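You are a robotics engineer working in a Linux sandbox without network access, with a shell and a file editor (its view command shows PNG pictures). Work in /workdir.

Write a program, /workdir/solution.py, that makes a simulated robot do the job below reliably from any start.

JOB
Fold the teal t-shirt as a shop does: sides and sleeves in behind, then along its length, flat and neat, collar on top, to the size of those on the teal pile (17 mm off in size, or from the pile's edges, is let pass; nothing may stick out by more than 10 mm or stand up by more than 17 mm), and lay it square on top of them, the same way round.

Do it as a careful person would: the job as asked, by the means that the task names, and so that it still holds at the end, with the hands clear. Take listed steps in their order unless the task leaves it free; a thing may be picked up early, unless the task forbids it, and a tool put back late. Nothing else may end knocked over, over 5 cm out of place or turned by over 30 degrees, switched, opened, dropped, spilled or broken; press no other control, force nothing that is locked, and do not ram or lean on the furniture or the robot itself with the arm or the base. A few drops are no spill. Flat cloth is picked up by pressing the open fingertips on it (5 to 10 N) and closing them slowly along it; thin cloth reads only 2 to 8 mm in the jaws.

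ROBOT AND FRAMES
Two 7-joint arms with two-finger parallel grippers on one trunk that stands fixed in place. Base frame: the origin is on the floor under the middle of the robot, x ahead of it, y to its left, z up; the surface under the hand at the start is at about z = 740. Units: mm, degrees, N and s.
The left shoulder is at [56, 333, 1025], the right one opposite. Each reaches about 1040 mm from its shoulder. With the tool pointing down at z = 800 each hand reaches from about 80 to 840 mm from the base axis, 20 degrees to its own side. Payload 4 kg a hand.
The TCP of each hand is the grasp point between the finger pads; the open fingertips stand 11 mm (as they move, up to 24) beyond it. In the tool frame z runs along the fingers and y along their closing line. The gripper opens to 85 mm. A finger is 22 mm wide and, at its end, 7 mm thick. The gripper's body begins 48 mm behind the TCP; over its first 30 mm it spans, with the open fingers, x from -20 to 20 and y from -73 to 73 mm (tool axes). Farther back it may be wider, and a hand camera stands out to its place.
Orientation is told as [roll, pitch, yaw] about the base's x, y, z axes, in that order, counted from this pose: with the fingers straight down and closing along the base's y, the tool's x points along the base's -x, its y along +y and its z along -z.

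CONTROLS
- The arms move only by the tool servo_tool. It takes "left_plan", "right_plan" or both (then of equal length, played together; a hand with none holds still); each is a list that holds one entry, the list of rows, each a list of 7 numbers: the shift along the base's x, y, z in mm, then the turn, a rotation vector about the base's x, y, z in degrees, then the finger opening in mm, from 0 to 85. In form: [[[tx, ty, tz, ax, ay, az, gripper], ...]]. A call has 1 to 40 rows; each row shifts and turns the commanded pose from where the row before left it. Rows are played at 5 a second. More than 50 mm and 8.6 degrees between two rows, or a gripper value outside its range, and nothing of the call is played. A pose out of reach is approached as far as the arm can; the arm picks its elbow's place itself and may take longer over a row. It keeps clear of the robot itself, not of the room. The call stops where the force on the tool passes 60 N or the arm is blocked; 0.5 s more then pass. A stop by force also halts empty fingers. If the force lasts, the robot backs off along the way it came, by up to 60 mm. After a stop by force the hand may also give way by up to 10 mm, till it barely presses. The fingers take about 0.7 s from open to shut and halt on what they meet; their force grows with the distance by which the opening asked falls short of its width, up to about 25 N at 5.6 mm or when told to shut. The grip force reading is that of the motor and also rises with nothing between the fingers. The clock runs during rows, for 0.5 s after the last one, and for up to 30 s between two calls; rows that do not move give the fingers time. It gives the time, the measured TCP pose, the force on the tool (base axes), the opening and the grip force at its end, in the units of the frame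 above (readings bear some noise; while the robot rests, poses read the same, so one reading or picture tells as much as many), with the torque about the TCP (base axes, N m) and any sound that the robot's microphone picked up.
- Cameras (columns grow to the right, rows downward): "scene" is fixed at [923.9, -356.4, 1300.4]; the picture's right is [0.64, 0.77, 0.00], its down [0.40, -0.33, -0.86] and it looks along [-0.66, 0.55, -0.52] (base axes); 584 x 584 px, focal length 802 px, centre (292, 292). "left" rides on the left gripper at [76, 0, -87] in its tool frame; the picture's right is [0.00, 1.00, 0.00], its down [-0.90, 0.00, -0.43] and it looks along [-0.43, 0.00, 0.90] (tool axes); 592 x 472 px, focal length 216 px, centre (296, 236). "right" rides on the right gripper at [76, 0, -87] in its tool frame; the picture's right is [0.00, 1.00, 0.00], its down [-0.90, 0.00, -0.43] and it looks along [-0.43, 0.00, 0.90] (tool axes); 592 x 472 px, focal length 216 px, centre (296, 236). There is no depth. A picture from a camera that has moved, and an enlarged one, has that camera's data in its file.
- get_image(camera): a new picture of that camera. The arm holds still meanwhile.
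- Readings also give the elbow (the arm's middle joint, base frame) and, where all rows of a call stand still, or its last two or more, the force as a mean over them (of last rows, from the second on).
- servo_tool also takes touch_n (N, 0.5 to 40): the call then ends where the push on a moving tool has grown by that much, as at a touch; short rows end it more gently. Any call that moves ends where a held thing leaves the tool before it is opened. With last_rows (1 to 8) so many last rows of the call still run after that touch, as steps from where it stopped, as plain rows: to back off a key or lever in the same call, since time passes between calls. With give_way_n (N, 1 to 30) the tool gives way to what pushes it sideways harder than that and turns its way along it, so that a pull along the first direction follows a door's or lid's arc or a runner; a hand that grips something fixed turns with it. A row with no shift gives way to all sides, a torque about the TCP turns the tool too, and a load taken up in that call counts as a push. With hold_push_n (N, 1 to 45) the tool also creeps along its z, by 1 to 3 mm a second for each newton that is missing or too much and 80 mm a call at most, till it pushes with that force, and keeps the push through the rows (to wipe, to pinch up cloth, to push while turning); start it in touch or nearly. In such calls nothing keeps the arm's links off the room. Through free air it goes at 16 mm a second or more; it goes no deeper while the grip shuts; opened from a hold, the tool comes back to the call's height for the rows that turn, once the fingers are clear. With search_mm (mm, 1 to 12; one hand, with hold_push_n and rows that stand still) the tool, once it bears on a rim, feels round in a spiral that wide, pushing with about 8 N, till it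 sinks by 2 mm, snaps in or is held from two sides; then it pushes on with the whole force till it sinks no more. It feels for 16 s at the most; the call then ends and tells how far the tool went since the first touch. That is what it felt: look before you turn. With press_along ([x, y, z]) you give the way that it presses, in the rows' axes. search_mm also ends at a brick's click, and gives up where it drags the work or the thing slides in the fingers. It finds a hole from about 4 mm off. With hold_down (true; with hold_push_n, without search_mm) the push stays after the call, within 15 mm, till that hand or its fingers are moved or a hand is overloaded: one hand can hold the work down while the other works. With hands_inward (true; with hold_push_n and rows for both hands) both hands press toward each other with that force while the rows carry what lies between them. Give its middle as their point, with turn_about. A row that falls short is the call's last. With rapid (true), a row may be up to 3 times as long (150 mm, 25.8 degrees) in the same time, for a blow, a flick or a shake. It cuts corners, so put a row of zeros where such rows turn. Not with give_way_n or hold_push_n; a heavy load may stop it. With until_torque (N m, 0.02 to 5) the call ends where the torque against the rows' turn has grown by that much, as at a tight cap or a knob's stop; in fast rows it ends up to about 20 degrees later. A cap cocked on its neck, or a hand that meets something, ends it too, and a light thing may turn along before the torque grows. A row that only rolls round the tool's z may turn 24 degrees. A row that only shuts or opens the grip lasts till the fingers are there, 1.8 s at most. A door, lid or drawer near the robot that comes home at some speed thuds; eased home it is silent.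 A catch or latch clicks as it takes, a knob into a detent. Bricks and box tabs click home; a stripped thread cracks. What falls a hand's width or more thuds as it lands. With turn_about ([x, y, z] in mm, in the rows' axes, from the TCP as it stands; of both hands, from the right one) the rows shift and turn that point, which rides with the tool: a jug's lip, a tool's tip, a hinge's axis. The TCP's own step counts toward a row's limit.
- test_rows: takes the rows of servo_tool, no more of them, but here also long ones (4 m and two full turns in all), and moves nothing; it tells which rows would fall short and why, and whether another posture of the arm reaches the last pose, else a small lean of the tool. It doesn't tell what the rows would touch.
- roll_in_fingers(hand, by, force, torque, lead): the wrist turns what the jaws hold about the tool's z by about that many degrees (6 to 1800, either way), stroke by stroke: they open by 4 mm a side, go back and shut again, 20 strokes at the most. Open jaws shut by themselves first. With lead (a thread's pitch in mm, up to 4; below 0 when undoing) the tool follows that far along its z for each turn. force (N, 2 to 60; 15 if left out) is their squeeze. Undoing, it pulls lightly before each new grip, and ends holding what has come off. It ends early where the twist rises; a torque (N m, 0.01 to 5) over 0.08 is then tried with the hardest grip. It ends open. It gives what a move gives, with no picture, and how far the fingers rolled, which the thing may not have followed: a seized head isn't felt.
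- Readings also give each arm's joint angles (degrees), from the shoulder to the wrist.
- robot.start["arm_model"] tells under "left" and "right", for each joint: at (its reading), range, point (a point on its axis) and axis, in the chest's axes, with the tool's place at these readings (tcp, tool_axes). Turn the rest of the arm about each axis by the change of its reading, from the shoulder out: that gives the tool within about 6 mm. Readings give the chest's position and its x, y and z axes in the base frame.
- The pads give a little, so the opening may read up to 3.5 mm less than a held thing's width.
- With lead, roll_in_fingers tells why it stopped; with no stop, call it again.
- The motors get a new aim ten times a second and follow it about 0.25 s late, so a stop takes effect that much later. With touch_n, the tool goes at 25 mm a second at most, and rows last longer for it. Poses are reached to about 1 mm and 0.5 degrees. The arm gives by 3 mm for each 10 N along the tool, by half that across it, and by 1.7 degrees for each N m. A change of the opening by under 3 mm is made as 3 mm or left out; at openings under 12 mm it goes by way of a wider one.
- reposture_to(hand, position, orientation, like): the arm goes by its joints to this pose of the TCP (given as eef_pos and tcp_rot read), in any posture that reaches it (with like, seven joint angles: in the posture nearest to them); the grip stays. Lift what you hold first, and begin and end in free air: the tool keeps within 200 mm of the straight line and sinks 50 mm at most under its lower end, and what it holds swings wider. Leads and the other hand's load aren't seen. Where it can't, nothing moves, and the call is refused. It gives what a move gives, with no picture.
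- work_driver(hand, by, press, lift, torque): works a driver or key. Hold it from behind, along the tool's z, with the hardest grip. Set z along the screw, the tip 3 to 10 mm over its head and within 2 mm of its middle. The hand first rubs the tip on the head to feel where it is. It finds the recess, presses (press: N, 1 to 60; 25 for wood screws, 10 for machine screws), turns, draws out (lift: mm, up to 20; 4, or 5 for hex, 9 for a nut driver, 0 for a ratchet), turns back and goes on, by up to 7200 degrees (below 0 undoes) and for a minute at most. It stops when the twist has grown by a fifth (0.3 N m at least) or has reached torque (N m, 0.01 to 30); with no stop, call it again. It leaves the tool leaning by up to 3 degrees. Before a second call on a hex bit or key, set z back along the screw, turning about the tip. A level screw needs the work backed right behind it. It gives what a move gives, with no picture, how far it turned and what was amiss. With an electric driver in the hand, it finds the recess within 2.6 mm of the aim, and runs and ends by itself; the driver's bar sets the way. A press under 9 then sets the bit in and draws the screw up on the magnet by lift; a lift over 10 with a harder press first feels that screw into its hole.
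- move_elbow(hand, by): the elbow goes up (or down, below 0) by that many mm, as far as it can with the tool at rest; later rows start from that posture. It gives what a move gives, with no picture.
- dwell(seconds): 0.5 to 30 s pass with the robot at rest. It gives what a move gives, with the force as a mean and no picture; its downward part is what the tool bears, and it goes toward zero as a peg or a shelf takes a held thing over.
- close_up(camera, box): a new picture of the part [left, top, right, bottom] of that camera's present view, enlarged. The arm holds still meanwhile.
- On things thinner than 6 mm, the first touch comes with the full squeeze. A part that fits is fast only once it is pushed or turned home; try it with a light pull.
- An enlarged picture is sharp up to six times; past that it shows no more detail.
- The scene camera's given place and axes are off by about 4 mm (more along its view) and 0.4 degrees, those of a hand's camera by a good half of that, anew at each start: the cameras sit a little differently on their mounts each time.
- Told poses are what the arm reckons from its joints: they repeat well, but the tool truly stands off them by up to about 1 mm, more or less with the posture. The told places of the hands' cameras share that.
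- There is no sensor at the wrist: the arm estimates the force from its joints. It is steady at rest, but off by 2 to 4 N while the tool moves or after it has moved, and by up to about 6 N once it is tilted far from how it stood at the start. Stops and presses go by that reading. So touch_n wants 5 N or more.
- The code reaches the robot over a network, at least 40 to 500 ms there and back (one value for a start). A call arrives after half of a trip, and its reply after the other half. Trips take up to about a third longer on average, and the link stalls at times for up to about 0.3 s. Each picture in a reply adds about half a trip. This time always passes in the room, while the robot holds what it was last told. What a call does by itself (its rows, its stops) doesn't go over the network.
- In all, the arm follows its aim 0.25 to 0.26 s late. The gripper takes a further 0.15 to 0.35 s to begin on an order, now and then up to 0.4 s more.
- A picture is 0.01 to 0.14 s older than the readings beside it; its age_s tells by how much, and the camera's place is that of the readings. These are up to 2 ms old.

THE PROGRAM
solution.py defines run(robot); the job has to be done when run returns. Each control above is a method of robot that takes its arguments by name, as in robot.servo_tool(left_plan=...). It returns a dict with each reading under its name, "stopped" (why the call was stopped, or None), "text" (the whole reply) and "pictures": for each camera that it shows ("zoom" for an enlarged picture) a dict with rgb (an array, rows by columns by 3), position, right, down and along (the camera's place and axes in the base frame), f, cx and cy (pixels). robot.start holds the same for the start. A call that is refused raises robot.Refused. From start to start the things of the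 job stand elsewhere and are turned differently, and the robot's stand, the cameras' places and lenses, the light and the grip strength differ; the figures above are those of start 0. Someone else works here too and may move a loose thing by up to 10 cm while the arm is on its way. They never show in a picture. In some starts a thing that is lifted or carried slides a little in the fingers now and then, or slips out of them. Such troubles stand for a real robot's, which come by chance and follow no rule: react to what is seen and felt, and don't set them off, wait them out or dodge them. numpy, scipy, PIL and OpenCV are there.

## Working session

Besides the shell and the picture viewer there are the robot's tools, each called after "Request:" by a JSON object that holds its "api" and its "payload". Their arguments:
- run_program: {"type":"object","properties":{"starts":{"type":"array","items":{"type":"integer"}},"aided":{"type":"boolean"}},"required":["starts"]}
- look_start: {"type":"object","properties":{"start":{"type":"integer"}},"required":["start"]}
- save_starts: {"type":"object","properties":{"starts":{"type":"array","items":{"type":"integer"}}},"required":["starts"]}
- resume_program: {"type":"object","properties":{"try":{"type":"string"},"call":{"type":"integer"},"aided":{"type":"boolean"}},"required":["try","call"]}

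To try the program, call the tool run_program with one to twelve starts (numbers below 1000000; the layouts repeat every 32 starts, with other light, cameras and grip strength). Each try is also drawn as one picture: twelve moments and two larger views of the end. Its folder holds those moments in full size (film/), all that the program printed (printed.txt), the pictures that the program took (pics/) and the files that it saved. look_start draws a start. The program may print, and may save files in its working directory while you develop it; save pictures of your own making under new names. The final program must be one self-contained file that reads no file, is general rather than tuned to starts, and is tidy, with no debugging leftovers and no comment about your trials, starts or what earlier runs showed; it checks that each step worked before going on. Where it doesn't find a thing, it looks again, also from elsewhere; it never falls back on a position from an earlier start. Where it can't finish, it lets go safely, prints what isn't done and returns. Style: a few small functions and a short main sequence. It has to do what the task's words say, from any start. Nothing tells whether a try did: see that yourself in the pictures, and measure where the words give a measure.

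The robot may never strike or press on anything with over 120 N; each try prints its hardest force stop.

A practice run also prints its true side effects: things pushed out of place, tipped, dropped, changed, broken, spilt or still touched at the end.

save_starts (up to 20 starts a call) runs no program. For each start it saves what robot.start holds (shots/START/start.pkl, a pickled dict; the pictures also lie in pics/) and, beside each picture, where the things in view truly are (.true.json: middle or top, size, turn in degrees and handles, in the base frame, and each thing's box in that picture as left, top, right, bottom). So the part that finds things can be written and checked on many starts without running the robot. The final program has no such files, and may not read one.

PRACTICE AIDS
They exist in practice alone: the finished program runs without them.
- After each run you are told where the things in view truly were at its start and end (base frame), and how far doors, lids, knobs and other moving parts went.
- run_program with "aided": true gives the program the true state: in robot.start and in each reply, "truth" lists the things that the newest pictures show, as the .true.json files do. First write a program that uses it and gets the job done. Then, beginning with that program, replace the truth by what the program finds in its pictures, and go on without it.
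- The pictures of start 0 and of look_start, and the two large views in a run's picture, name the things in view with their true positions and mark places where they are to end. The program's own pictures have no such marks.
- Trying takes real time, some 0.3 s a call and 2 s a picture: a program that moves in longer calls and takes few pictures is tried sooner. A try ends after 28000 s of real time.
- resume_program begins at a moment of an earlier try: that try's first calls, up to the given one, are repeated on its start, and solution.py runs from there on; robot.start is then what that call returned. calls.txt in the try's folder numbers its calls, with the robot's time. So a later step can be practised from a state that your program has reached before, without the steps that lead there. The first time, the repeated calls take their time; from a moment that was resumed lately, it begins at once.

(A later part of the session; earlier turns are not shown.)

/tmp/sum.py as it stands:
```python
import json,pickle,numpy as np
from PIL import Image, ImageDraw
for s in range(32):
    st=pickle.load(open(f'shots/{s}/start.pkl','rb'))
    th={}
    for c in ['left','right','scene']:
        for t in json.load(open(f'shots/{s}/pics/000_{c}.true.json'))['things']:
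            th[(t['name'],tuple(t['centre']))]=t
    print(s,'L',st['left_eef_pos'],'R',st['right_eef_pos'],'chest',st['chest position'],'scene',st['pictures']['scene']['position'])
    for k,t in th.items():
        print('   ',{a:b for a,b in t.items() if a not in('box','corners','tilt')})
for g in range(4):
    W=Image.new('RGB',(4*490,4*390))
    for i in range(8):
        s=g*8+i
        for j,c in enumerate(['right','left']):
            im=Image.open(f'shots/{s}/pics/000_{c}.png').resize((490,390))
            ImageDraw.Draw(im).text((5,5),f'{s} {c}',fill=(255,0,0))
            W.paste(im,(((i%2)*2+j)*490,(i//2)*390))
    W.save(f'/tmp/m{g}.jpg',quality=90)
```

View /tmp/o.jpg

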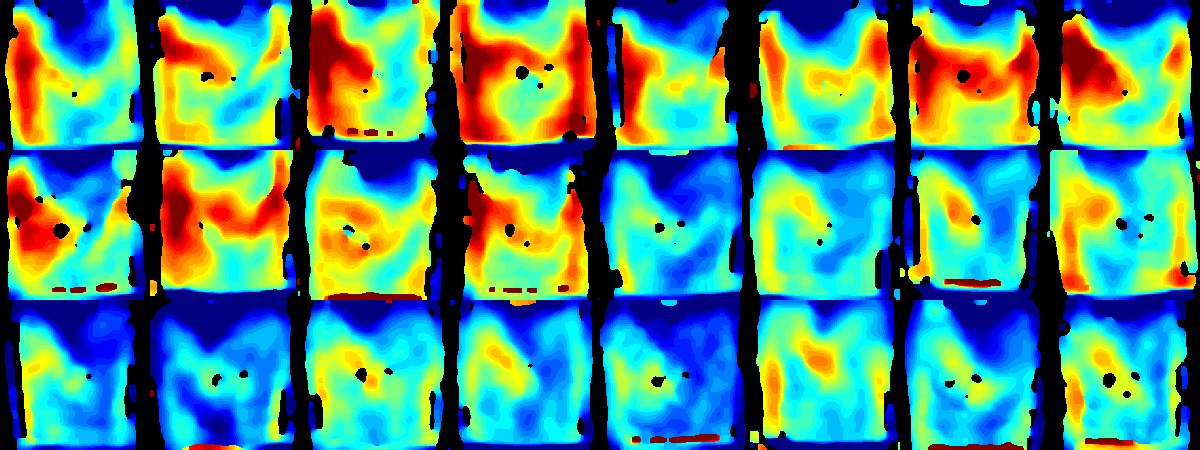

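```bash
cd /workdir; cat dev/core.py
```

```text
"""Fold the teal t-shirt as a shop does and lay it square on the pile.

Places on the table are complex numbers x + iy (base frame, mm); heights count from the table top.
In a frame's own terms a place is s + it: s along its axis, t to the left of it.
"""
from collections import namedtuple
from contextlib import suppress

import cv2
import numpy as np
from scipy.spatial import cKDTree
from scipy.spatial.transform import Rotation as Rot

HANDS = ("left", "right")
OTHER = {"left": "right", "right": "left"}
SIGN = {"left": 1, "right": -1}
SHOULDER = {"left": 58 + 333j, "right": 58 - 333j}
SHOULDER_Z, UPPER_ARM, FOREARM, HAND, REACH = 1025, 421, 314, 309, 950
TABLE_Z, PILE_HEIGHT = 740, 62
OPEN = 85
LENGTH, WIDTH = 229, 189  # of a shirt on the pile
STRIP = 172  # between the side folds, which widen later

# Half outlines: of the collar, and of a shirt on the pile.
COLLAR = [-16, -12 + 28j, 49j, -12 + 62j, -27 + 95j, -36 + 113j]
FOLDED = [97, 100 + 28j, 108 + 49j, 96 + 61j, 87 + 86j, 70 + 90j, -60 + 85j, -104 + 81j, -109 + 50j, -110]

# Where the stacked shirt is pressed flat, with the fingers so far apart.
PATS = [(55, 85), (20, 85), (-15, 85), (-15, 30), (20, 30), (55, 30), (55 + 45j, 60), (55 - 45j, 60), (-50, 85), (-88, 85)]

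# Where a hand pinches, the heading of its camera's side, its lean, and the way from which one finger sweeps in.
Grip = namedtuple("Grip", "place side lean out", defaults=[0])


class Trouble(Exception):
    """A step did not work."""


class Frame(namedtuple("Frame", "origin axis")):
    """A place and a unit direction on the table."""

    def __call__(self, local):
        return self.origin + self.axis * local

    def local(self, place):
        return (place - self.origin) / self.axis

    def at(self, local, toward=1):
        return Frame(self(local), self.axis * toward / abs(toward))


def unit(degrees):
    return np.exp(1j * np.radians(degrees))


def heading(vector):
    return np.degrees(np.angle(vector))


def wrap(degrees):
    return (degrees + 180) % 360 - 180


def xy(places):
    return np.stack([np.real(places), np.imag(places)], -1)


# ---------------------------------------------------------------- arms
# A pose: x, y and height of the fingertips, heading of the camera's side, lean (x, y), opening.

def tool_turn(side, lean):
    return Rot.from_rotvec([lean.imag, -lean.real, 0], degrees=True) * Rot.from_euler("z", side + 180, degrees=True)


def tcp(pose):
    """The TCP's position and turn at a pose."""
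    turn = tool_turn(pose[3], complex(*pose[4:6]))
    x, y, z = turn.apply(np.diag([-1, 1, -1]))
    length = np.interp(pose[6], [20, 40, 60, 85], [24.2, 22.5, 18.7, 10.7])
    drop = -z[2] * length + 11 * abs(x[2]) + (pose[6] / 2 + 7) * abs(y[2])
    tip = z * length - x * 11 * np.clip(4 * x[2], -1, 1)
    return np.array([pose[0] - tip[0], pose[1] - tip[1], TABLE_Z + pose[2] + drop]), turn


def strain(hand, pose):
    """How far a pose lies outside the arm's easy range; 0 within it."""
    position, turn = tcp(pose)
    fingers = turn.apply([0, 0, -1])
    wrist = position - HAND * fingers - [*xy(SHOULDER[hand]), SHOULDER_Z]
    d = np.linalg.norm(wrist)
    if not 290 < d < 700:
        return max(d - 700, 290 - d) + 1
    along = (UPPER_ARM ** 2 - FOREARM ** 2 + d * d) / (2 * d)
    up = np.array([0, 0, 1]) - wrist * wrist[2] / d ** 2
    elbow = wrist * along / d + up / np.linalg.norm(up) * np.sqrt(UPPER_ARM ** 2 - along ** 2)
    return max(0, np.degrees(np.arccos((wrist - elbow) @ fingers / FOREARM)) - 106)


def pose(hand, place, height, opening, side, lean=0, level=False):
    """The reachable pose nearest to the wished lean. If level, it leans only across the jaws' closing line."""
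    way = unit(side if level else heading(place - SHOULDER[hand]))
    leans = lean + np.array(sorted(range(-60, 90, 3), key=abs)) * way
    return min((np.array([*xy(place), height, side, *xy(lean), opening]) for lean in leans if abs(lean) < 88),
               key=lambda p: strain(hand, p))


def rows_along(poses):
    steps = [tcp(p) for p in poses]
    return np.array([[*(b[0] - a[0]), *(b[1] * a[1].inv()).as_rotvec(degrees=True), poses[-1][6]]
                     for a, b in zip(steps, steps[1:])])


def leg(start, goal, step):
    """The hands' poses and rows from a start to a goal, a pair for each row."""
    for count in range(1, 200):
        poses = np.linspace(start, goal, count + 1)
        rows = np.stack([rows_along(one) for one in poses.swapaxes(0, 1)], 1)
        if np.linalg.norm(rows[..., :3], axis=-1).max() < step and np.linalg.norm(rows[..., 3:6], axis=-1).max() < 8.4:
            return list(zip(poses[1:], rows))


class Arms:
    """The robot with its newest readings."""

    def __init__(self, robot):
        self.robot, self.state = robot, dict(robot.start)
        self.opening = {h: min(self.state[h + "_finger_gap"], OPEN) for h in HANDS}

    def call(self, tool, **arguments):
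        try:
            reply = getattr(self.robot, tool)(**arguments)
        except self.robot.Refused as refusal:
            raise Trouble(f"{tool} was refused: {refusal}") from refusal
        self.state.update(reply)
        return reply

    def play(self, rows, **options):
        """Play rows; tell why they were stopped, if so."""
        self.opening.update({h: r[-1][6] for h, r in rows.items()})
        plans = {h + "_plan": [np.array(r, float).tolist()] for h, r in rows.items()}
        return self.call("servo_tool", **plans, **options)["stopped"]

    def here(self, hand):
        """The hand's present pose; its heading counts on past half a turn, as the wrist does."""
        position = np.array(self.state[hand + "_eef_pos"])
        turn = Rot.from_euler("xyz", self.state[hand + "_tcp_rot"], degrees=True)
        fingers = turn.apply([0, 0, -1])
        lean = unit(heading(complex(*fingers[:2]))) * np.degrees(np.arccos(np.clip(-fingers[2], -1, 1)))
        side = heading(complex(*(tool_turn(-180, lean).inv() * turn).apply([-1, 0, 0])[:2]))
        about = heading(complex(*position[:2]) - SHOULDER[hand]) - SIGN[hand] * self.state[hand + "_joint angles"][6]
        result = np.array([0, 0, 0, about + wrap(side - about), *xy(lean), self.opening[hand]])
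        result[:3] = position - tcp(result)[0]
        return result

    def place(self, hand):
        return complex(*self.here(hand)[:2])

    def half_span(self):
        return abs(self.place("left") - self.place("right")) / 2

    def holds(self, hand):
        return self.opening[hand] == 0 and self.state[hand + "_finger_gap"] > .6

    def move(self, *goals, step=45, **options):
        """Take the hands together through goals, each a pose for every hand; after a hitch go on from where they are."""
        hands, goals = list(goals[0]), [np.array(list(goal.values())) for goal in goals]
        for _ in range(5):
            goals = [np.array([self.here(h) for h in hands]), *goals]
            poses, rows = map(np.array, zip(*(row for a, b in zip(goals, goals[1:]) for row in leg(a, b, step))))
            stopped = self.play(dict(zip(hands, rows[:40].swapaxes(0, 1))), **options)
            if stopped and "touch_n" in options:
                return
            if stopped and "left the tool" not in stopped:
                raise Trouble(stopped)
            off = abs(poses[:40] - [self.here(h) for h in hands])[..., :4].max((1, 2))
            done = len(off) if off[-1] < 7 else off.argmin() + 1
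            if done == len(poses) and off[-1] < 7:
                return
            if done < 40 and not stopped:
                self.raise_elbows(hands)
            poses[..., 6] = rows[..., 6]
            goals = poses[min(done, len(poses) - 1):]
        raise Trouble("a hand does not reach its place")

    def lifted(self, hands, by):
        return {h: self.here(h) + [0, 0, by, 0, 0, 0, 0] for h in hands}

    def raise_elbows(self, hands):
        """Bring elbows that have swung aside back up, clear of the other arm and of the room."""
        for hand in hands:
            arm = Frame(SHOULDER[hand], unit(heading(self.place(hand) - SHOULDER[hand])))
            if abs(arm.local(complex(*self.state[hand + "_elbow"][:2])).imag) > 45:
                self.call("move_elbow", hand=hand, by=150)

    def straighten(self, hand, goal):
        """Bring a hand to a pose in free air with its elbow up and no joint wound far, unless it is so."""
        way, k = heading(complex(*goal[:2]) - SHOULDER[hand]), SIGN[hand]
        like = np.array([-k * way, 20, 0, 80, 0, 75, k * (way - goal[3])])
        if abs(self.here(hand) - goal)[:4].max() > 7 or abs(like - self.state[hand + "_joint angles"])[[0, 2]].max() > 35:
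            position, turn = tcp(goal)
            self.call("reposture_to", hand=hand, position=position.tolist(),
                      orientation=turn.as_euler("xyz", degrees=True).tolist(), like=like.tolist())

    def picture(self, hand):
        return self.call("get_image", camera=hand)["pictures"][hand]


# ---------------------------------------------------------------- pictures

def pixels(picture, places, height):
    ray = np.concatenate([xy(places), np.full((*np.shape(places), 1), TABLE_Z + height)], -1) - picture["position"]
    depth = np.maximum(ray @ picture["along"], 1)
    return [(picture[c] - .5 + picture["f"] * (ray @ picture[axis]) / depth).astype(np.float32)
            for c, axis in (("cx", "right"), ("cy", "down"))]


def smoothed(picture):
    return cv2.GaussianBlur(picture["rgb"].astype(np.float32), (0, 0), .6)


def colours(picture, places, height):
    """The colours seen at a grid of places; black where the fingers or the picture's rim hide them."""
    rgb = smoothed(picture)
    rgb[262:, :222] = rgb[262:, 370:] = rgb[370:] = 0
    return cv2.remap(rgb, *pixels(picture, places, height), cv2.INTER_LINEAR)


def grid(centre, half, pitch):
    steps = np.arange(-half, half + 1, pitch)
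    return centre + steps[:, None] + 1j * steps


def inks(rgb):
    """Masks of the teal cloth and of its pink and yellow print, with the table taken as grey."""
    light = rgb.sum(-1)
    table = np.median(rgb[light >= np.percentile(light[light > 0], 55)], axis=0)
    r, g, b = np.moveaxis(rgb / table + .01, -1, 0)
    teal = (2 * r < .68 * (g + b)) & (g > .75 * b) & (g > .15)
    pink = (r > 1.25 * g) & (b > 1.08 * g) & (r > .4)
    yellow = (g > 1.45 * b) & (r > g) & (r > .5)
    return teal, pink | yellow


def contours(mask):
    mask = cv2.morphologyEx(mask.astype(np.uint8), cv2.MORPH_OPEN, np.ones((3, 3)))
    found = cv2.findContours(mask, cv2.RETR_EXTERNAL, cv2.CHAIN_APPROX_NONE)[0]
    return sorted((c for c in found if cv2.contourArea(c) > 2500), key=cv2.contourArea, reverse=True)


def cloth(picture, centre, height, pile=None):
    """The outline of the teal thing nearest to a place, the pile left out, and whether its print shows."""
    places = grid(centre, 390, 1.5)
    teal, ink = inks(colours(picture, places, height))
    if pile:
        hidden = np.zeros(picture["rgb"].shape[:2], np.uint8)
        rim = np.vstack([np.stack(pixels(picture, pile(mirrored(FOLDED) * 1.13), z), -1) for z in (0, PILE_HEIGHT)])
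        cv2.fillConvexPoly(hidden, cv2.convexHull(rim.round().astype(np.int32)), 1)
        teal &= cv2.remap(hidden, *pixels(picture, places, height), cv2.INTER_NEAREST) == 0
    found = contours(teal)
    if not found:
        raise Trouble("no teal cloth is in view")
    nearest = max(found, key=lambda c: cv2.pointPolygonTest(c, (len(places) / 2,) * 2, True))
    inside = cv2.fillConvexPoly(np.zeros(teal.shape, np.uint8), cv2.convexHull(nearest), 1) > 0
    mask = cv2.morphologyEx(((teal | ink) & inside).astype(np.uint8), cv2.MORPH_CLOSE,
                            cv2.getStructuringElement(cv2.MORPH_ELLIPSE, (11, 11)))
    columns, rows = contours(mask)[0][:, 0].T
    return places[rows, columns], (ink & inside).sum() > 200


def teal_things(pictures):
    """The middles of the teal things on the table, from right to left."""
    places, things = grid(500, 900, 5), []
    for picture in pictures:
        teal = inks(colours(picture, places, 40))[0].astype(np.uint8)
        mask = cv2.morphologyEx(cv2.medianBlur(teal, 3), cv2.MORPH_CLOSE, np.ones((11, 11)))
        depth = 5 * cv2.distanceTransform(mask, cv2.DIST_L2, 5)
        while True:
            for place in things:
                depth[abs(places - place) < 170] = 0
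            if depth.max() < 35:
                break
            things.append(places.flat[depth.argmax()])
    return sorted(things[:2], key=np.imag)


def strongest_border(pictures, origin, headings, half, distances):
    """The straight border, bright to dark as seen from the origin, as a frame that points across it."""
    best = (-1, None)
    for angle in headings:
        places = origin + unit(angle) * (distances[:, None] + 1j * np.linspace(-half, half, 41))
        drops = []
        for picture in pictures:
            light = colours(picture, places, 0).mean(-1)
            drops.append(np.clip(np.log((light[:-3] + 5) / (light[3:] + 5)), -.5, .5) * (light[3:] > 0))
        score = np.max(drops, 0).mean(1)
        border = Frame(origin + unit(angle) * distances[score.argmax() + 2], unit(angle))
        best = max(best, (score.max(), border), key=lambda b: b[0])
    return best[1]


def layer_left_behind(picture, hand):
    """Whether cloth shows outside the shut outer finger."""
    teal = inks(smoothed(picture)[:300])[0][:, ::SIGN[hand]]
    return teal[262:, 240:276].sum() > 70


# ---------------------------------------------------------------- outlines

def along(points, pitch):
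    """Evenly spaced points round a polygon."""
    ring = np.append(points, points[0])
    way = np.append(0, np.cumsum(abs(np.diff(ring))))
    return np.interp(np.arange(0, way[-1], pitch), way, ring)


def mirrored(half):
    return along(np.append(half, np.conj(half[-2:0:-1])), 6)


def fit(model, edge, headings=range(0, 360, 30)):
    """The frame in which a model outline lies best on an edge, and their mean distance."""
    tree, best = cKDTree(xy(edge)), (None, np.inf)
    for angle in headings:
        frame = Frame(edge.mean() - unit(angle) * model.mean(), unit(angle))
        for reach in np.geomspace(80, 6, 45):
            distance, index = tree.query(xy(frame(model)))
            weights = (1 + (distance / reach) ** 2) ** -2
            ours, theirs = np.average(model, weights=weights), np.average(edge[index], weights=weights)
            axis = unit(heading(np.sum(weights * (edge[index] - theirs) * np.conj(model - ours))))
            frame = Frame(theirs - axis * ours, axis)
        best = min(best, (frame, np.minimum(distance, 20).mean()), key=lambda b: b[1])
    return best


def sharpest_corners(edge):
    """Places just inside the two sharpest corners of an outline that lie well apart."""
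    edge = along(edge, 2)
    ahead, behind = (np.roll(edge, k) - edge for k in (-20, 20))
    turn = heading(ahead / -behind)
    turn *= np.sign(turn.sum())
< truncated lines 342-506 >
... for h in empty) else [gap] + [0] * 5
        arms.play({h: jaw_rows(gaps, grips[h].out) for h in empty}, hold_push_n=force, press_along=[0, 0, -1])
        arms.play({h: [[0, 0, 12, 0, 0, 0, 0]] for h in empty})
        empty = [h for h in grips if not arms.holds(h)]
        if not empty:
            return
        arms.move(*[above(empty, height, min(gap + 10, OPEN))] * 4)
    raise Trouble("the fingers do not catch the cloth")


def let_go(arms, hands=HANDS):
    """Open the jaws where they are, draw them back off the cloth and lift them."""
    opened = {h: np.append(arms.here(h)[:6], 30) for h in hands}
    back = {h: p + [*tcp(p)[1].apply([0, 0, 35]), 0, 0, 0, 0] for h, p in opened.items()}
    arms.move(*[opened] * 4, back, {h: np.array([*p[:2], opened[h][2] + 110, *p[3:]]) for h, p in back.items()})


def open_outward(arms, outs, opening, wipe=0):
    """Open the outer fingers, smooth the held edges down with the inner ones and lift the hands."""
    gaps = [6, *np.linspace(14, opening, 5), opening]
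    rows = {h: jaw_rows(gaps, out) + [[*xy(out * wipe / 3), 3, 0, 0, 0, opening]] * 3 for h, out in outs.items()}
    if arms.play({h: r + [[0, 0, 35, 0, 0, 0, opening]] * 3 for h, r in rows.items()}):
        arms.move(*[arms.lifted(outs, 0)] * 3, arms.lifted(outs, 100))


def set_down(arms):
    """Lower what the hands still hold, let go of it and lift them."""
    holding = [h for h in HANDS if arms.holds(h)]
    with suppress(Trouble):
        if holding:
            arms.move({h: arms.lifted([h], min(0, 110 - arms.here(h)[2]))[h] for h in holding})
    with suppress(Trouble):
        let_go(arms)


def pair(frame, s, z, half, tilt=0, inward=0, turn=0, upright=90):
    """Poses of both shut hands, side by side on a frame's axis; the right one leans no more than upright allows."""
    leans = {"left": tilt - 1j * inward, "right": tilt + 1j * min(inward, upright)}
    return {h: pose(h, frame(s + 1j * half * k), z, 0, heading(frame.axis) - turn * k, leans[h] * frame.axis)
            for h, k in SIGN.items()}


def side_grip(frame, place, k, inward=5, turn=0, tilt=10, sweep=0):
    """Jaws astride the left (k = 1) or right side of the cloth."""
    lean, out = tilt - 1j * inward * k, sweep * 1j * k
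    return Grip(frame(place), heading(frame.axis) - turn * k, lean * frame.axis, out * frame.axis)


def sideways(frame):
    return {h: 1j * k * frame.axis for h, k in SIGN.items()}


def turned(grips, goals, course):
    """Poses from grips to goals; the course lists the share of the way, the height in ways and the share of the turn."""
    def between(hand, way, height, turn):
        a, b = grips[hand], goals[hand]
        lean = a.lean + (b.lean - a.lean) * turn - 10 * a.out * np.sin(np.pi * turn)
        return pose(hand, a.place + (b.place - a.place) * way, height * abs(b.place - a.place) + 8 * way, 0,
                    a.side + (b.side - a.side) * turn, lean)

    return [{h: between(h, *point) for h in grips} for point in course]


# ---------------------------------------------------------------- laying the shirt flat

def stretch(arms, work, half, turn):
    """Lift what both hands hold and draw them apart till it is taut; tell half their distance."""
    arms.move(arms.lifted(HANDS, 150), pair(work, 240, 450, half, 24, 8, turn))
    if not all(map(arms.holds, HANDS)):
        return half
    arms.move(pair(work, 240, 450, 240, 24, 8, turn), step=5.1, touch_n=5)
    return arms.half_span() - 5


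def open_heap(arms, work, edge):
    """Lift the heap by two corners and draw it down toward the robot."""
    places = dict(zip(HANDS, sorted(sharpest_corners(edge), key=lambda p: -work.local(p).imag)))
    grips = {}
    for hand in HANDS:
        side, across, tilt = heading(places[hand] - SHOULDER[hand]), places[OTHER[hand]] - places[hand], 18
        if abs(across) < 210:
            side, tilt = heading(across) + np.clip(wrap(side - heading(across)), -45, 45), 24
        grips[hand] = Grip(places[hand], side, tilt * unit(side))
    pinch(arms, grips, 26, 30)
    half = stretch(arms, work, abs(across) / 2, 18)
    arms.move(*(pair(work, s, z, half, 22, 8, 18) for s, z in ((480, 370), (400, 275), (145, 22), (100, 5))))
    let_go(arms)


def spread(arms, work, edge, pile):
    """Lift the shirt by its far corners and draw it down away from the robot, the right hand clear of the pile."""
    places = {h: far_corner(work.local(edge), k) for h, k in SIGN.items()}
    pinch(arms, {h: side_grip(work, places[h], k) for h, k in SIGN.items()}, 22, 36)
    half = stretch(arms, work, abs(places["left"] - places["right"]) / 2 - 15, 0)
    way = ((-20, 460, 10), (-20, 440, 10), (50, 350, 10), (375, 25, 30), (425, 5, 30))
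    upright = np.interp(abs(pile(mirrored(FOLDED)) - work(410 - 150j)).min(), [80, 130], [6, 30])
    arms.move(*(pair(work, s, z, half, 15, inward, 0, upright) for s, z, inward in way))
    let_go(arms)


def lay_flat(arms, work, pile, heap):
    """Work the shirt till it lies flat on its front, collar toward the robot; tell its outline."""
    edge, face = find(arms, "left" if heap.imag > -120 else "right", Frame(heap, work.axis), 420, 12, pile)
    for _ in range(6):
        local = work.local(edge)
        hem = abs(far_corner(local, 1) - far_corner(local, -1))
        if not face and 235 < hem < 310 and 400 < np.ptp(local.real) < 460 and np.ptp(local.imag) > 330:
            return edge
        try:
            if hem > 205 and width_at(local, local.real.max() - 30) > 200:
                spread(arms, work, edge, pile)
            else:
                open_heap(arms, work, edge)
        except Trouble:
            set_down(arms)
        edge, face = find(arms, "left", work.at(225), 540, 5, pile)
    raise Trouble("the shirt does not lie flat")


# ---------------------------------------------------------------- folding

def side_grips(shirt, edge, side):
    """Grips on one side's hem corner, for the hand of that side, and on its cuff, for the other."""
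    k, local = SIGN[side], shirt.local(edge)
    s = np.clip(extreme(local[local.real < 200], 1j * k).real + 10, 115, 140)
    cuff = Grip(shirt(s + 1j * (side_at(local, s, k) - 12 * k)), heading(shirt.axis) + 25 * k, 25 * unit(25 * k) * shirt.axis)
    return {side: side_grip(shirt, far_corner(local, k), k), OTHER[side]: cuff}


def drag(arms, shirt, edge, side, by):
    """Draw the shirt toward one side, so that its other sleeve unrolls from under it; tell the grips then."""
    grips = side_grips(shirt, edge, side)
    pinch(arms, grips, 28, 38, OTHER[side])
    grips = {h: grip._replace(place=grip.place + 1j * SIGN[side] * by * shirt.axis) for h, grip in grips.items()}
    arms.move({h: pose(h, grip.place, 14, 0, grip.side, grip.lean) for h, grip in grips.items()}, step=20)
    return grips


def turn_in(arms, shirt, grips, side):
    """Carry the held hem corner and cuff over the back, as if mirrored in the fold."""
    k, goals = SIGN[side], {}
    for hand, grip in grips.items():
        slack, lean = (34, (-25, 0, 10)) if hand == side else (41, (-45, -10, 15))
        goals[hand] = side_grip(shirt, np.conj(shirt.local(grip.place)) + 1j * k * (STRIP + slack), k, *lean)
    arc = ((.07, .21, .07), (.25, .36, .25), (.5, .42, .5), (.75, .36, .75), (.93, .21, .93), (1, .03, 1))
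    arms.move(*turned(grips, goals, arc), step=30)
    let_go(arms, grips)


def fold_side(arms, shirt, pile, side, edge):
    """Fold in what lies beyond one side's fold till nothing does; tell the outline then."""
    for _ in range(3):
        grips = {h: grip for h, grip in side_grips(shirt, edge, side).items()
                 if SIGN[side] * shirt.local(grip.place).imag > STRIP / 2 + 24}
        if not grips:
            return edge
        pinch(arms, grips, 28, 38, OTHER[side])
        turn_in(arms, shirt, grips, side)
        edge, _ = find(arms, "left", shirt.at(215), 540, 9, pile)
    raise Trouble(f"the {side} side does not stay folded")


def fold_sides(arms, work, pile, edge):
    """Free both sleeves and fold the sides with them over the back; tell the strip's frame and outline."""
    drag(arms, collar_frame(edge, work), edge, "left", 70)
    open_outward(arms, dict.fromkeys(HANDS, 1j * work.axis), 34, 10)
    edge, _ = find(arms, "left", work.at(225 + 60j), 540, 5, pile)
    shirt = collar_frame(edge, work)
    turn_in(arms, shirt.at(-80j), drag(arms, shirt, edge, "right", 80), "right")
    shirt = shirt.at(-80j)
    edge = fold_side(arms, shirt, pile, "right", find(arms, "left", shirt.at(215), 540, 9, pile)[0])
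    a, b = (s + 1j * side_at(shirt.local(edge), s, -1) for s in (70, 370))
    shirt = shirt.at(a, b - a).at(-70 + .5j * STRIP)
    edge = fold_side(arms, shirt, pile, "left", edge)
    return strip_frame(edge, shirt), edge


def fold_length(arms, strip, edge):
    """Roll the collar's half over on the hem's, so low that the sleeves stay between the two."""
    local = strip.local(edge)
    places = {h: 38 + 1j * (side_at(local, 45, k) - 20 * k) for h, k in SIGN.items()}
    half = abs(places["left"] - places["right"]) / 2 + 4
    grips = {h: side_grip(strip, places[h], k, 12, 155, -20, 1) for h, k in SIGN.items()}
    goals = {h: side_grip(strip, end_at(local, 0) + 1j * half * k, k, 24, 0, 20) for h, k in SIGN.items()}
    pinch(arms, grips, 32, 40)
    course = ((.02, .07, .15), (.07, .125, .45), (.17, .16, .75), (.3, .17, 1), (.6, .17, 1), (.85, .175, 1),
              (.966, .155, 1), (.992, .07, 1), (1, .01, 1))
    arms.move(*turned(grips, goals, course), step=30)
    open_outward(arms, sideways(strip), 36)


# ---------------------------------------------------------------- stacking

def take_packet(arms, strip, hem, pile):
    """Take all layers at both sides of the open end; tell the frame between the grips and their place in the packet."""
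    for bite in (46, 50, 54):
        edge, face = find(arms, "left", strip.at(330), 440, 14, pile)
        packet = packet_frame(edge, strip)
        top, below = packet.local(edge), packet.local(hem)
        if not face or abs(np.ptp(top.real) - LENGTH) > 30 or np.ptp(top.imag) > WIDTH + 30:
            raise Trouble("the shirt is not folded to size")
        s = min(top.real.max() - 58, end_at(below, 0) - 28)
        outer = {h: k * side_at(top, s - 10, k) + 15 for h, k in SIGN.items()}
        gap = bite + 15 + np.clip(max(outer[h] - 15 - k * side_at(below, s - 10, k) for h, k in SIGN.items()), 0, 8)
        places = {h: s + 1j * k * (outer[h] - .65 * gap) for h, k in SIGN.items()}
        pinch(arms, {h: side_grip(packet, places[h], k, 16, 0, 20, .3) for h, k in SIGN.items()}, 38, gap, force=9)
        at, half = sum(places.values()) / 2, arms.half_span()
        held = packet.at(at)
        arms.move(pair(held, -8, 45, half, 20, 22), pair(held, -22, 80, half, 20, 22), step=30)
        arms.move(pair(held, -22, 80, half + 30, 20, 22), step=3.1, touch_n=5)
        if all(arms.holds(h) and not layer_left_behind(arms.picture(h), h) for h in HANDS):
            return held, at, s - top.real.min()
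        half = arms.half_span() - 3
        arms.move(pair(held, -8, 45, half, 20, 22), pair(held, 2, 14, half, 20, 22), step=25)
        open_outward(arms, sideways(packet), 40, 6)
    raise Trouble("the fingers do not hold all layers")


def stack(arms, held, at, hang, pile):
    """Lift the held packet till it hangs, carry it over and draw it down on the pile."""
    half, top = arms.half_span() - 5, PILE_HEIGHT
    high = top + hang + 35
    arms.move(*(pair(held, s, z, half, tilt, 22) for s, z, tilt in ((-60, 130, 15), (-140, hang + 20, 10), (-170, high, 5))),
              step=30)
    arms.raise_elbows(["right"])
    goal, near = pile.at(1j * (at.imag - 2)), at.real - hang
    arms.move(pair(Frame(goal(0) + 100j, goal.axis), -100, high, half, 0, 22, 0, 10), step=35)
    arms.raise_elbows(["right"])
    if not all(map(arms.holds, HANDS)):
        arms.move(pair(held, -170, high, half, 5, 22), pair(held, 0, 15, half, 20, 22))
        raise Trouble("the folded shirt slipped from the fingers")
    way = ((near, hang + 35, 0), (near, hang - 5, 0), (near + 25, hang - 55, 5), (at.real - 18, 45, 18), (at.real + 4, 18, 20))
    way = [pair(goal, s, top + z, half, tilt, 22, 0, 10) for s, z, tilt in way]
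    for poses in way:  # the more a hand leans inward, the lower its side hangs
        poses["left"][2] -= .22 * (sum(complex(*p[4:6]) for p in poses.values()) / pile.axis).imag
    arms.move(*way, step=25)
    open_outward(arms, sideways(pile), 40, 6)


def pat(arms, pile):
    """Press the shirt flat on the pile with the right hand's open fingertips."""
    arms.move({"left": rest_pose("left")})
    for place, gap in PATS:
        above = {"right": pose("right", pile(place), PILE_HEIGHT + 50, gap, heading(pile.axis), 0, True)}
        arms.move(above, above)
        press(arms, {"right": gap}, 48, 12)
        arms.move(above)


def push_pile(arms, pile, by, lean=0):
    """Slide the pile to its left (by > 0) or right with the open fingers of the right hand."""
    k, side = np.sign(by), heading(pile.axis) + 90
    touch = -k * (WIDTH / 2 + 11)

    def at(t, z):
        return {"right": pose("right", pile(1j * t), z, OPEN, side, lean * k * 1j * pile.axis, True)}

    arms.move(at(touch - 30 * k, 180), at(touch - 30 * k, 9))
    arms.move(at(touch + by, 9), at(touch + by - 25 * k, 9), step=10)
    arms.move(at(touch + by - 25 * k, 180))


def fetch_pile(arms, pile, axis):
    """Bring a pile that the left hand cannot serve nearer; tell where it is then."""
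    pile = find_pile(arms, pile.origin, axis)
    by = next(t for t in range(0, 1000, 10) if t > 180 or abs(pile(60 + 1j * (60 + t)) - SHOULDER["left"]) < REACH)
    if by < 20:
        return pile
    push_pile(arms, pile, by)
    return find_pile(arms, pile(1j * by), axis)


def check_stack(arms, pile, axis):
    """Look that the shirt on the pile has its size and place."""
    edge, face = find(arms, "right", Frame(pile.origin, axis), 430, PILE_HEIGHT + 13)
    local = pile.local(edge)
    off = np.array([local.real.max(), -local.real.min(), local.imag.max(), -local.imag.min()]) - np.repeat([LENGTH, WIDTH], 2) / 2
    if not face or off.max() > 10 or off.min() < -17:
        raise Trouble(f"the shirt is not square on the pile: its edges are {off.round()} mm off")


def fold_and_stack(arms):
    work, pile, heap = survey(arms)
    edge = lay_flat(arms, work, pile, heap)
    strip, edge = fold_sides(arms, work, pile, edge)
    fold_length(arms, strip, edge)
    home, pile = pile, fetch_pile(arms, pile, work.axis)
    stack(arms, *take_packet(arms, strip, edge, pile), pile)
    pat(arms, pile)
    back = pile.local(home.origin).imag
    if back < -25:
        push_pile(arms, pile, back, 25)
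        pile = pile.at(1j * back)
    check_stack(arms, pile, work.axis)


def run(robot):
    arms = Arms(robot)
    try:
        fold_and_stack(arms)
    except Trouble as trouble:
        set_down(arms)
        print("Not done:", trouble)
```

```bash
cd /workdir; cat dev/hooks.py; echo ------; cat dev/m8.py; echo ------; cat dev/mk.sh; echo ------; cat dev/st4.py; echo -----; cat dev/sum.py
```

```text
# ================================================================ dev hooks
import time, traceback
T0 = time.time()
LOG = open("log.txt", "w")
V = {}
KEYS = @KEYS@


def say(*a):
    print(*[(f"{x.real:.0f},{x.imag:.0f}" if isinstance(x, complex) else f"{x:.1f}" if isinstance(x, float) else x) for x in a], file=LOG, flush=True)


def start_no(robot):
    p = np.array(robot.start["left_eef_pos"])
    return KEYS[min(KEYS, key=lambda k: np.linalg.norm(p - k))]


_call = Arms.call
NCALL = [0]


def call(self, tool, **a):
    rep = _call(self, tool, **a)
    NCALL[0] += 1
    s = self.state
    i = lambda v: ",".join(f"{x:.0f}" for x in v)
    if tool not in ("get_image", "close_up"):
        def one(h):
            q = self.here(h)
            return f"{h[0].upper()} {i(q[:4])},t{np.hypot(*q[4:6]):.0f} F{i(s[h+'_wrist_force'])} g{s[h+'_finger_gap']}/{s[h+'_gripper_force']:.0f} j{i(s[h+'_joint angles'][:3])}"
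        say(f"{NCALL[0]}[{s['clock']:.0f}|{time.time()-T0:.0f}]", *(one(h) for h in HANDS if h + "_plan" in a or a.get("hand") == h), "STOP " + str(s["stopped"])[:70] if s["stopped"] else "",
            *([tool] if tool != "servo_tool" else [l.replace("out of reach, approached as far as the arm can", "SHORT")[:150] for l in s["text"].split("\n") if "reach" in l or "sound" in l or "clear" in l]))
    return rep


Arms.call = call
_trouble = Trouble.__init__
Trouble.__init__ = lambda self, *a: (_trouble(self, *a), say("NOTE TROUBLE", *a))[0]


def logged(name, after=None):
    f = globals()[name]

    def g(*a, **k):
        if not after:
            say(">", name, NCALL[0])
        r = f(*a, **k)
        if after:
            after(r, *a, **k)
        return r
    globals()[name] = g


def truth(arms):
    t = [t for t in arms.state.get("truth") or [] if t["name"] == "teal t-shirt"]
    return [np.array(t[0]["own_corners"] + [t[0]["neck"]]).astype(int).tolist(), t[0]["top_z"]] if t else []


def after_find(r, arms, hand, view, height, level, pile=None):
    q = view.local(r[0])
    say("  FIND", NCALL[0], hand, view.origin, f"h{heading(view.axis):.0f} z{level} face {r[1]} s {q.real.min():.0f}..{q.real.max():.0f} t {q.imag.min():.0f}..{q.imag.max():.0f}", *truth(arms))


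def after_sides(r, *a):
    q = r[0].local(r[1])
    say("NOTE W", *[f"{width_at(q, s):.0f}" for s in (45, 100, 160, 220, 300, 390)])


def after_packet(r, edge, about):
    q = r.local(edge)
    say("NOTE P", f"{np.ptp(q.real):.0f}x", *[f"{width_at(q, s):.0f}" for s in (-85, -20, 55)])


def zoom(arms, hand, picture, centre, r, z):
    u, v = pixels(picture, centre + r * np.array([1 + 1j, 1 - 1j, -1 + 1j, -1 - 1j]), z)
    arms.call("close_up", camera=hand, box=np.clip([[u.min(), v.min()], [u.max(), v.max()]], 0, [592, 472]).astype(int).ravel().tolist())


def result(arms, pile, tag, stereo):
    for shift in ((45j, -45j) if stereo else (0,)):
        pic = look(arms, "right", Frame(pile(shift), 1), 400)
        if stereo:
            zoom(arms, "right", pic, pile.origin, 150, 80)
    t = [t for t in arms.state.get("truth") or [] if t["name"].startswith("folded")]
    now = pile
    if t:
        t = max(t, key=lambda t: t["centre"][2])
        now = Frame(complex(*t["centre"][:2]), unit(t["yaw"] + 90))
    pic = look(arms, "right", Frame(pile.origin, 1), 430) if stereo else pic
    q, d = now.local(cloth(pic, pile.origin, 73)[0]), pile.local(now.origin)
    say("  RESULT", NCALL[0], tag, now.origin, heading(now.axis), *truth(arms))
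    say("NOTE", tag, f"{q.real.min():.0f}..{q.real.max():.0f}", *[f"{side_at(q, s, 1):.0f}/{-side_at(q, s, -1):.0f}" for s in (-85, -20, 55)],
        f"max {q.imag.max():.0f}/{-q.imag.min():.0f} pile{d.real:+.0f}{d.imag:+.0f}", *[f"z{z:.0f}" for z in truth(arms)[1:]])


for _n in "survey open_heap spread drag turn_in fold_length fetch_pile take_packet stack pat push_pile check_stack set_down".split():
    logged(_n)
logged("find", after_find)
logged("fold_sides", after_sides)
logged("packet_frame", after_packet)
logged("find_pile", lambda r, *a: say("pile", r.origin, heading(r.axis)))
logged("survey", lambda r, *a: say("work", r[0].origin, heading(r[0].axis)))
logged("layer_left_behind", lambda r, p, h: r and say("NOTE behind", h))
_run = run


def run(robot):
    try:
        main(robot)
    except Exception as e:
        say(traceback.format_exc()); print("EXC", repr(e)[:80])

------

_check, _press, _turn_in = check_stack, press, turn_in


def pat(arms, pile):
    result(arms, pile, "L", True)
    arms.move({"left": rest_pose("left")})
    tops = []
    for place, gap in PATS:
        above = {"right": pose("right", pile(place), PILE_HEIGHT + 50, gap, heading(pile.axis), 0, True)}
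        arms.move(above, above)
        press(arms, {"right": gap}, 48, 12)
        arms.move(above)
        arms.picture("right")
        tops += truth(arms)[1:]
    say("NOTE Z", *[f"{z - 800:.0f}" for z in tops])


def check_stack(arms, pile, axis):
    result(arms, pile, "F", True)
    _check(arms, pile, axis)


def turn_in(arms, shirt, grips, side):
    say("> turn_in", NCALL[0])
    k, goals = SIGN[side], {}
    for hand, grip in grips.items():
        slack, lean = (34, (-25, 0, 10)) if hand == side else (41, (-V["cl"], -10, 15))
        goals[hand] = side_grip(shirt, np.conj(shirt.local(grip.place)) + 1j * k * (STRIP + slack), k, *lean)
    arc = ((.07, .21, .07), (.25, .36, .25), (.5, .42, .5), (.75, .36, .75), (.93, .21, .93), (1, .03, 1))
    arms.move(*turned(grips, goals, arc), step=30)
    let_go(arms, grips)


def main(robot):
    n = start_no(robot)
    V["cl"] = 45 if n in (4, 19, 12, 1, 23, 29) else 25
    say("NOTE cl", V["cl"])
    _run(robot)
------
#!/bin/bash
# mk.sh main.py -> solution.py with dev hooks
cd /workdir; python3 - "$1" <<'P'
import sys,pickle
K={tuple(int(round(x)) for x in pickle.load(open(f'shots/{s}/start.pkl','rb'))['left_eef_pos']):s for s in range(32)}
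open('solution.py','w').write(open('dev/core.py').read()+open('dev/hooks.py').read().replace('@KEYS@',repr(K))+open(sys.argv[1]).read())
P
python3 -m py_compile solution.py
------
from runs import *
import time
blur=lambda x,s:cv2.GaussianBlur(x,(0,0),s)
def relief(zooms,pile,s1=1.2,s2=4,sw=6):
    local,heights=C.grid(0,110,1),np.arange(62,122)
    weaves=[]
    for zoom in zooms:
        light=zoom['rgb'].astype('f').mean(-1)
        weave=blur(light,s1)-blur(light,s2)
        weave/=np.sqrt(blur(weave**2,s2)+1e-6)
        weaves.append([cv2.remap(weave,*C.pixels(zoom,pile(local),z),cv2.INTER_LINEAR) for z in heights])
    match=np.array([blur(a*b,sw) for a,b in zip(*weaves)])
    return local,heights[match.argmax(0)],match.max(0)
if __name__=='__main__':
  out=[];N=150; res=[]
  for tag in 'LF':
    for r in runs(sys.argv[1]):
        Z=sorted(glob.glob(r+'/pics/*zoom.png')); pair=Z[-4:-2] if tag=='L' else Z[-2:]
        R=[w for w in lines(r,'RESULT') if w[2]==tag][0]; fr=C.Frame(cx(R[3]),C.unit(float(R[4])))
        t=time.time(); l,H,q=relief(list(map(loadpic,pair)),fr,*map(float,sys.argv[2:5]))
        H=np.where(q>float(sys.argv[5]),H,0).astype('uint8'); H2=cv2.morphologyEx(H,cv2.MORPH_OPEN,np.ones((7,7)))
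        v=cv2.applyColorMap(np.clip((H2-72.)*255/32,0,255).astype('uint8'),cv2.COLORMAP_JET)[::-1,::-1,::-1].copy(); v[H2[::-1,::-1]==0]=0
        m=H2*(abs(l.imag)<80)*(l.real>-100); p=l.flat[m.argmax()]
        print(num(r)+tag,int(m.max())+740,R[-1][:-2],'(%d,%d)'%(p.real,p.imag),'q%.2f'%np.median(q),end=' | ')
        out.append(cv2.resize(v,(N,N),interpolation=cv2.INTER_NEAREST))
    print()
  mont(out,8,'/tmp/o.jpg'); print(time.time()-t)
-----
import sys,glob,re
for r in sorted(glob.glob(f'/workdir/runs/{sys.argv[1]}_*'),key=lambda r:int(r.split('start')[-1])):
    L=open(r+'/log.txt').read().split('\n')
    out=[r.split('start')[-1]]; steps=[l.split()[1] for l in L if l.startswith('>')]
    out+=[f'{k}x{steps.count(k)}' for k,n in dict(open_heap=1,spread=1,turn_in=2,push_pile=0,set_down=0,drag=2).items() if steps.count(k)!=n]
    for l in L:
        if 'STOP' in l and 'force on the tool ch' not in l and not ('held thing' in l and re.search(r' g[3-8]\d',l)): out.append('!'+l.split('[')[0]+l.split('STOP')[1][18:70])
        elif 'SHORT' in l: out.append('S'+l.split('[')[0]+':'+re.sub(r'.*\(row \d+: ','',l)[:28])
        elif l.startswith('NOTE'): out.append(l[5:70])
    print(' | '.join(out))
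```

```bash
cd /workdir; sed -n 335,512p dev/core.py
```

```text
def sharpest_corners(edge):
    """Places just inside the two sharpest corners of an outline that lie well apart."""
    edge = along(edge, 2)
    ahead, behind = (np.roll(edge, k) - edge for k in (-20, 20))
    turn = heading(ahead / -behind)
    turn *= np.sign(turn.sum())
    first = turn.argmax()
    second = np.where(abs(edge - edge[first]) > 130, turn, -180).argmax()
    left_first = sorted((first, second), key=lambda i: -edge[i].imag)
    return [edge[i] + inset * unit(heading(ahead[i] + behind[i])) for i, inset in zip(left_first, (21, 18))]


def extreme(edge, direction):
    return edge[(edge * np.conj(direction)).real.argmax()]


def side_at(edge, s, k):
    """Where an outline's left (k = 1) or right side lies at a place along it."""
    return k * (k * edge.imag[abs(edge.real - s) <= max(4, abs(edge.real - s).min())]).max()


def end_at(edge, t):
    """Where an outline's far end lies at a place across it."""
    return side_at(1j * np.conj(edge), t, 1)


def width_at(edge, s):
    return side_at(edge, s, 1) - side_at(edge, s, -1)


def middle(edge, s):
    return s + .5j * (side_at(edge, s, 1) + side_at(edge, s, -1))


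def far_corner(edge, k):
    """A place just inside an outline's far left (k = 1) or right corner."""
    s = end_at(edge, side_at(edge, extreme(edge, 1 + k * 1j).real - 14, k) - 18 * k) - 14
    return s + 1j * (side_at(edge, s, k) - 10 * k)


def collar_frame(edge, about):
    """The frame of a shirt that lies with its collar toward the robot: from between the neck's peaks to the hem."""
    local = about.local(edge)
    hem = middle(local, local.real.max() - 45)
    body = local[abs(local.imag - hem.imag) < 125]
    line = -np.append(np.conj(COLLAR[:0:-1]), COLLAR)
    model = along(np.append(line, line[-2:0:-1]), 5)
    neck = fit(model, body[body.real < body.real.min() + 45], (-10, 10))[0].origin
    return about.at(neck, hem - neck)


def strip_frame(edge, about):
    """The frame of a shirt with its sides folded in: from the collar along its middle."""
    local = about.local(edge)
    a, b = (np.mean(span) + 1j * np.median([middle(local, s).imag for s in np.linspace(*span, 9)])
            for span in ((45, 130), (290, 400)))
    line = about.at(a, b - a)
    return line.at(line.local(edge).real.min())


def packet_frame(edge, about):
    """The frame at the middle of a folded shirt."""
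    local = about.local(edge)
    a, b = middle(local, local.real.min() + 35), middle(local, local.real.max() - 55)
    line = about.at(a, b - a)
    local = line.local(edge)
    return line.at((local.real.min() + local.real.max()) / 2)


# ---------------------------------------------------------------- looking

def look_pose(hand, view, height):
    return pose(hand, view(-60), height - 110, OPEN, heading(view.axis), 9 * view.axis, True)


def rest_pose(hand):
    return pose(hand, SHOULDER[hand] + 440, 290, OPEN, 0, 9, True)


def look(arms, hand, view, height):
    """A picture from above a frame's origin, with the other hand out of the way."""
    goal = {hand: look_pose(hand, view, height), OTHER[hand]: rest_pose(OTHER[hand])}
    with suppress(Trouble):
        arms.move(goal)
    for h in goal:
        arms.straighten(h, goal[h])
    return arms.picture(hand)


def find(arms, hand, view, height, level, pile=None):
    """The outline at a level and the print of the teal thing at a frame's origin; looks around if it is not there."""
    for shift in (0, 120j, -120j, -100):
        with suppress(Trouble):
            return cloth(look(arms, hand, view.at(shift), height), view.origin, level, pile)
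    raise Trouble("the cloth is not to be found")


def find_pile(arms, place, axis):
    for _ in range(3):
        edge, _ = find(arms, "right", Frame(place, axis), 430, PILE_HEIGHT - 9)
        pile, error = fit(mirrored(FOLDED), edge[abs(edge - place) < 200])
        if error < 3 and abs(pile.origin - place) < 60:
            return pile
        place = pile.origin
    raise Trouble("the pile is not to be found")


def work_place(table, left_edge, pile):
    """The frame for the flat shirt: near the table's front edge, beside the pile, with the hem in reach of both hands."""
    base = table.local(0)
    across = max(base.imag, table.local(pile(mirrored(FOLDED))).imag.max() + 255)
    sleeves = table.at(max(25, base.real + 290) + 120 + 1j * min(across, table.local(left_edge).imag - 300))
    for turn in range(0, 12, 2):
        work = sleeves.at(0, unit(-turn)).at(-120)
        if abs(work(435 - 65j) - SHOULDER["right"]) < 865:
            break
    if abs(work(425 + 140j) - SHOULDER["left"]) > REACH:
        raise Trouble("the table has no place that both hands reach")
    return work


def survey(arms):
    """Find a place for the work, the pile and the loose shirt."""
    for reach, turn in ((380, 0), (480, 25)):
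        for hand, k in SIGN.items():
            arms.straighten(hand, pose(hand, reach + 250j * k, 440, OPEN, turn * k, 6 * unit(turn * k), True))
        pictures = [arms.picture(h) for h in ("right", "left")]
        things = teal_things(pictures)
        if len(things) == 2:
            break
    else:
        raise Trouble("the shirt and the pile are not both to be found")
    table = strongest_border(pictures, things[1], np.arange(120, 241.), 350, np.arange(120, 480, 3.)).at(0, -1)
    left = strongest_border(pictures, table(120), [heading(table.axis) + 90], 90, np.arange(200, 900, 3.))
    pile = find_pile(arms, things[0], table.axis)
    return work_place(table, left.origin, pile), pile, things[1]


# ---------------------------------------------------------------- handling cloth

def press(arms, openings, height, force):
    """Lower the fingertips from a height till they bear on the table."""
    for descent in ([(10 - height) / 3] * 3, [], []):
        arms.play({h: [[.02, 0, z, 0, 0, 0, gap] for z in descent + [0] * 7] for h, gap in openings.items()},
                  hold_push_n=force, press_along=[0, 0, -1])
        if all(arms.state[h + "_wrist_force"][2] > force - 2.5 for h in openings):
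            return


def jaw_rows(gaps, out):
    """Rows that take the jaws through these openings while the finger opposite to `out` stays in place."""
    return [[*xy(out * (b - a) / 2 + .02), 0, 0, 0, 0, b] for a, b in zip(gaps, gaps[1:])]


def pinch(arms, grips, height, opening, under=None, force=7):
    """Press the open fingertips on the cloth and shut them along it. One hand may come in under the other's arm."""
    if len(grips) > 1 and abs(grips["left"].place - grips["right"].place) < 100:
        raise Trouble("the grips are too close together")

    def above(hands, z, gap):
        return {h: pose(h, g.place + g.out * gap / 2, z, gap, g.side, g.lean, True) for h, g in grips.items() if h in hands}

    way = [above(grips, z, opening) for z in (height + 100, height + 100, height)]
    if under in grips:
        way[0][under][1] += 300 * SIGN[under]
        way[1][under][2] -= 65
    arms.move(*way)
    empty = list(grips)
    for gap in (opening, opening + 10, opening + 20):
        press(arms, dict.fromkeys(empty, gap), height, force)
        gaps = [*np.linspace(gap, 13, 6), 0, 0, 0, 0] if any(grips[h].out for h in empty) else [gap] + [0] * 5
        arms.play({h: jaw_rows(gaps, grips[h].out) for h in empty}, hold_push_n=force, press_along=[0, 0, -1])
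        arms.play({h: [[0, 0, 12, 0, 0, 0, 0]] for h in empty})
        empty = [h for h in grips if not arms.holds(h)]
        if not empty:
            return
        arms.move(*[above(empty, height, min(gap + 10, OPEN))] * 4)
    raise Trouble("the fingers do not catch the cloth")
```

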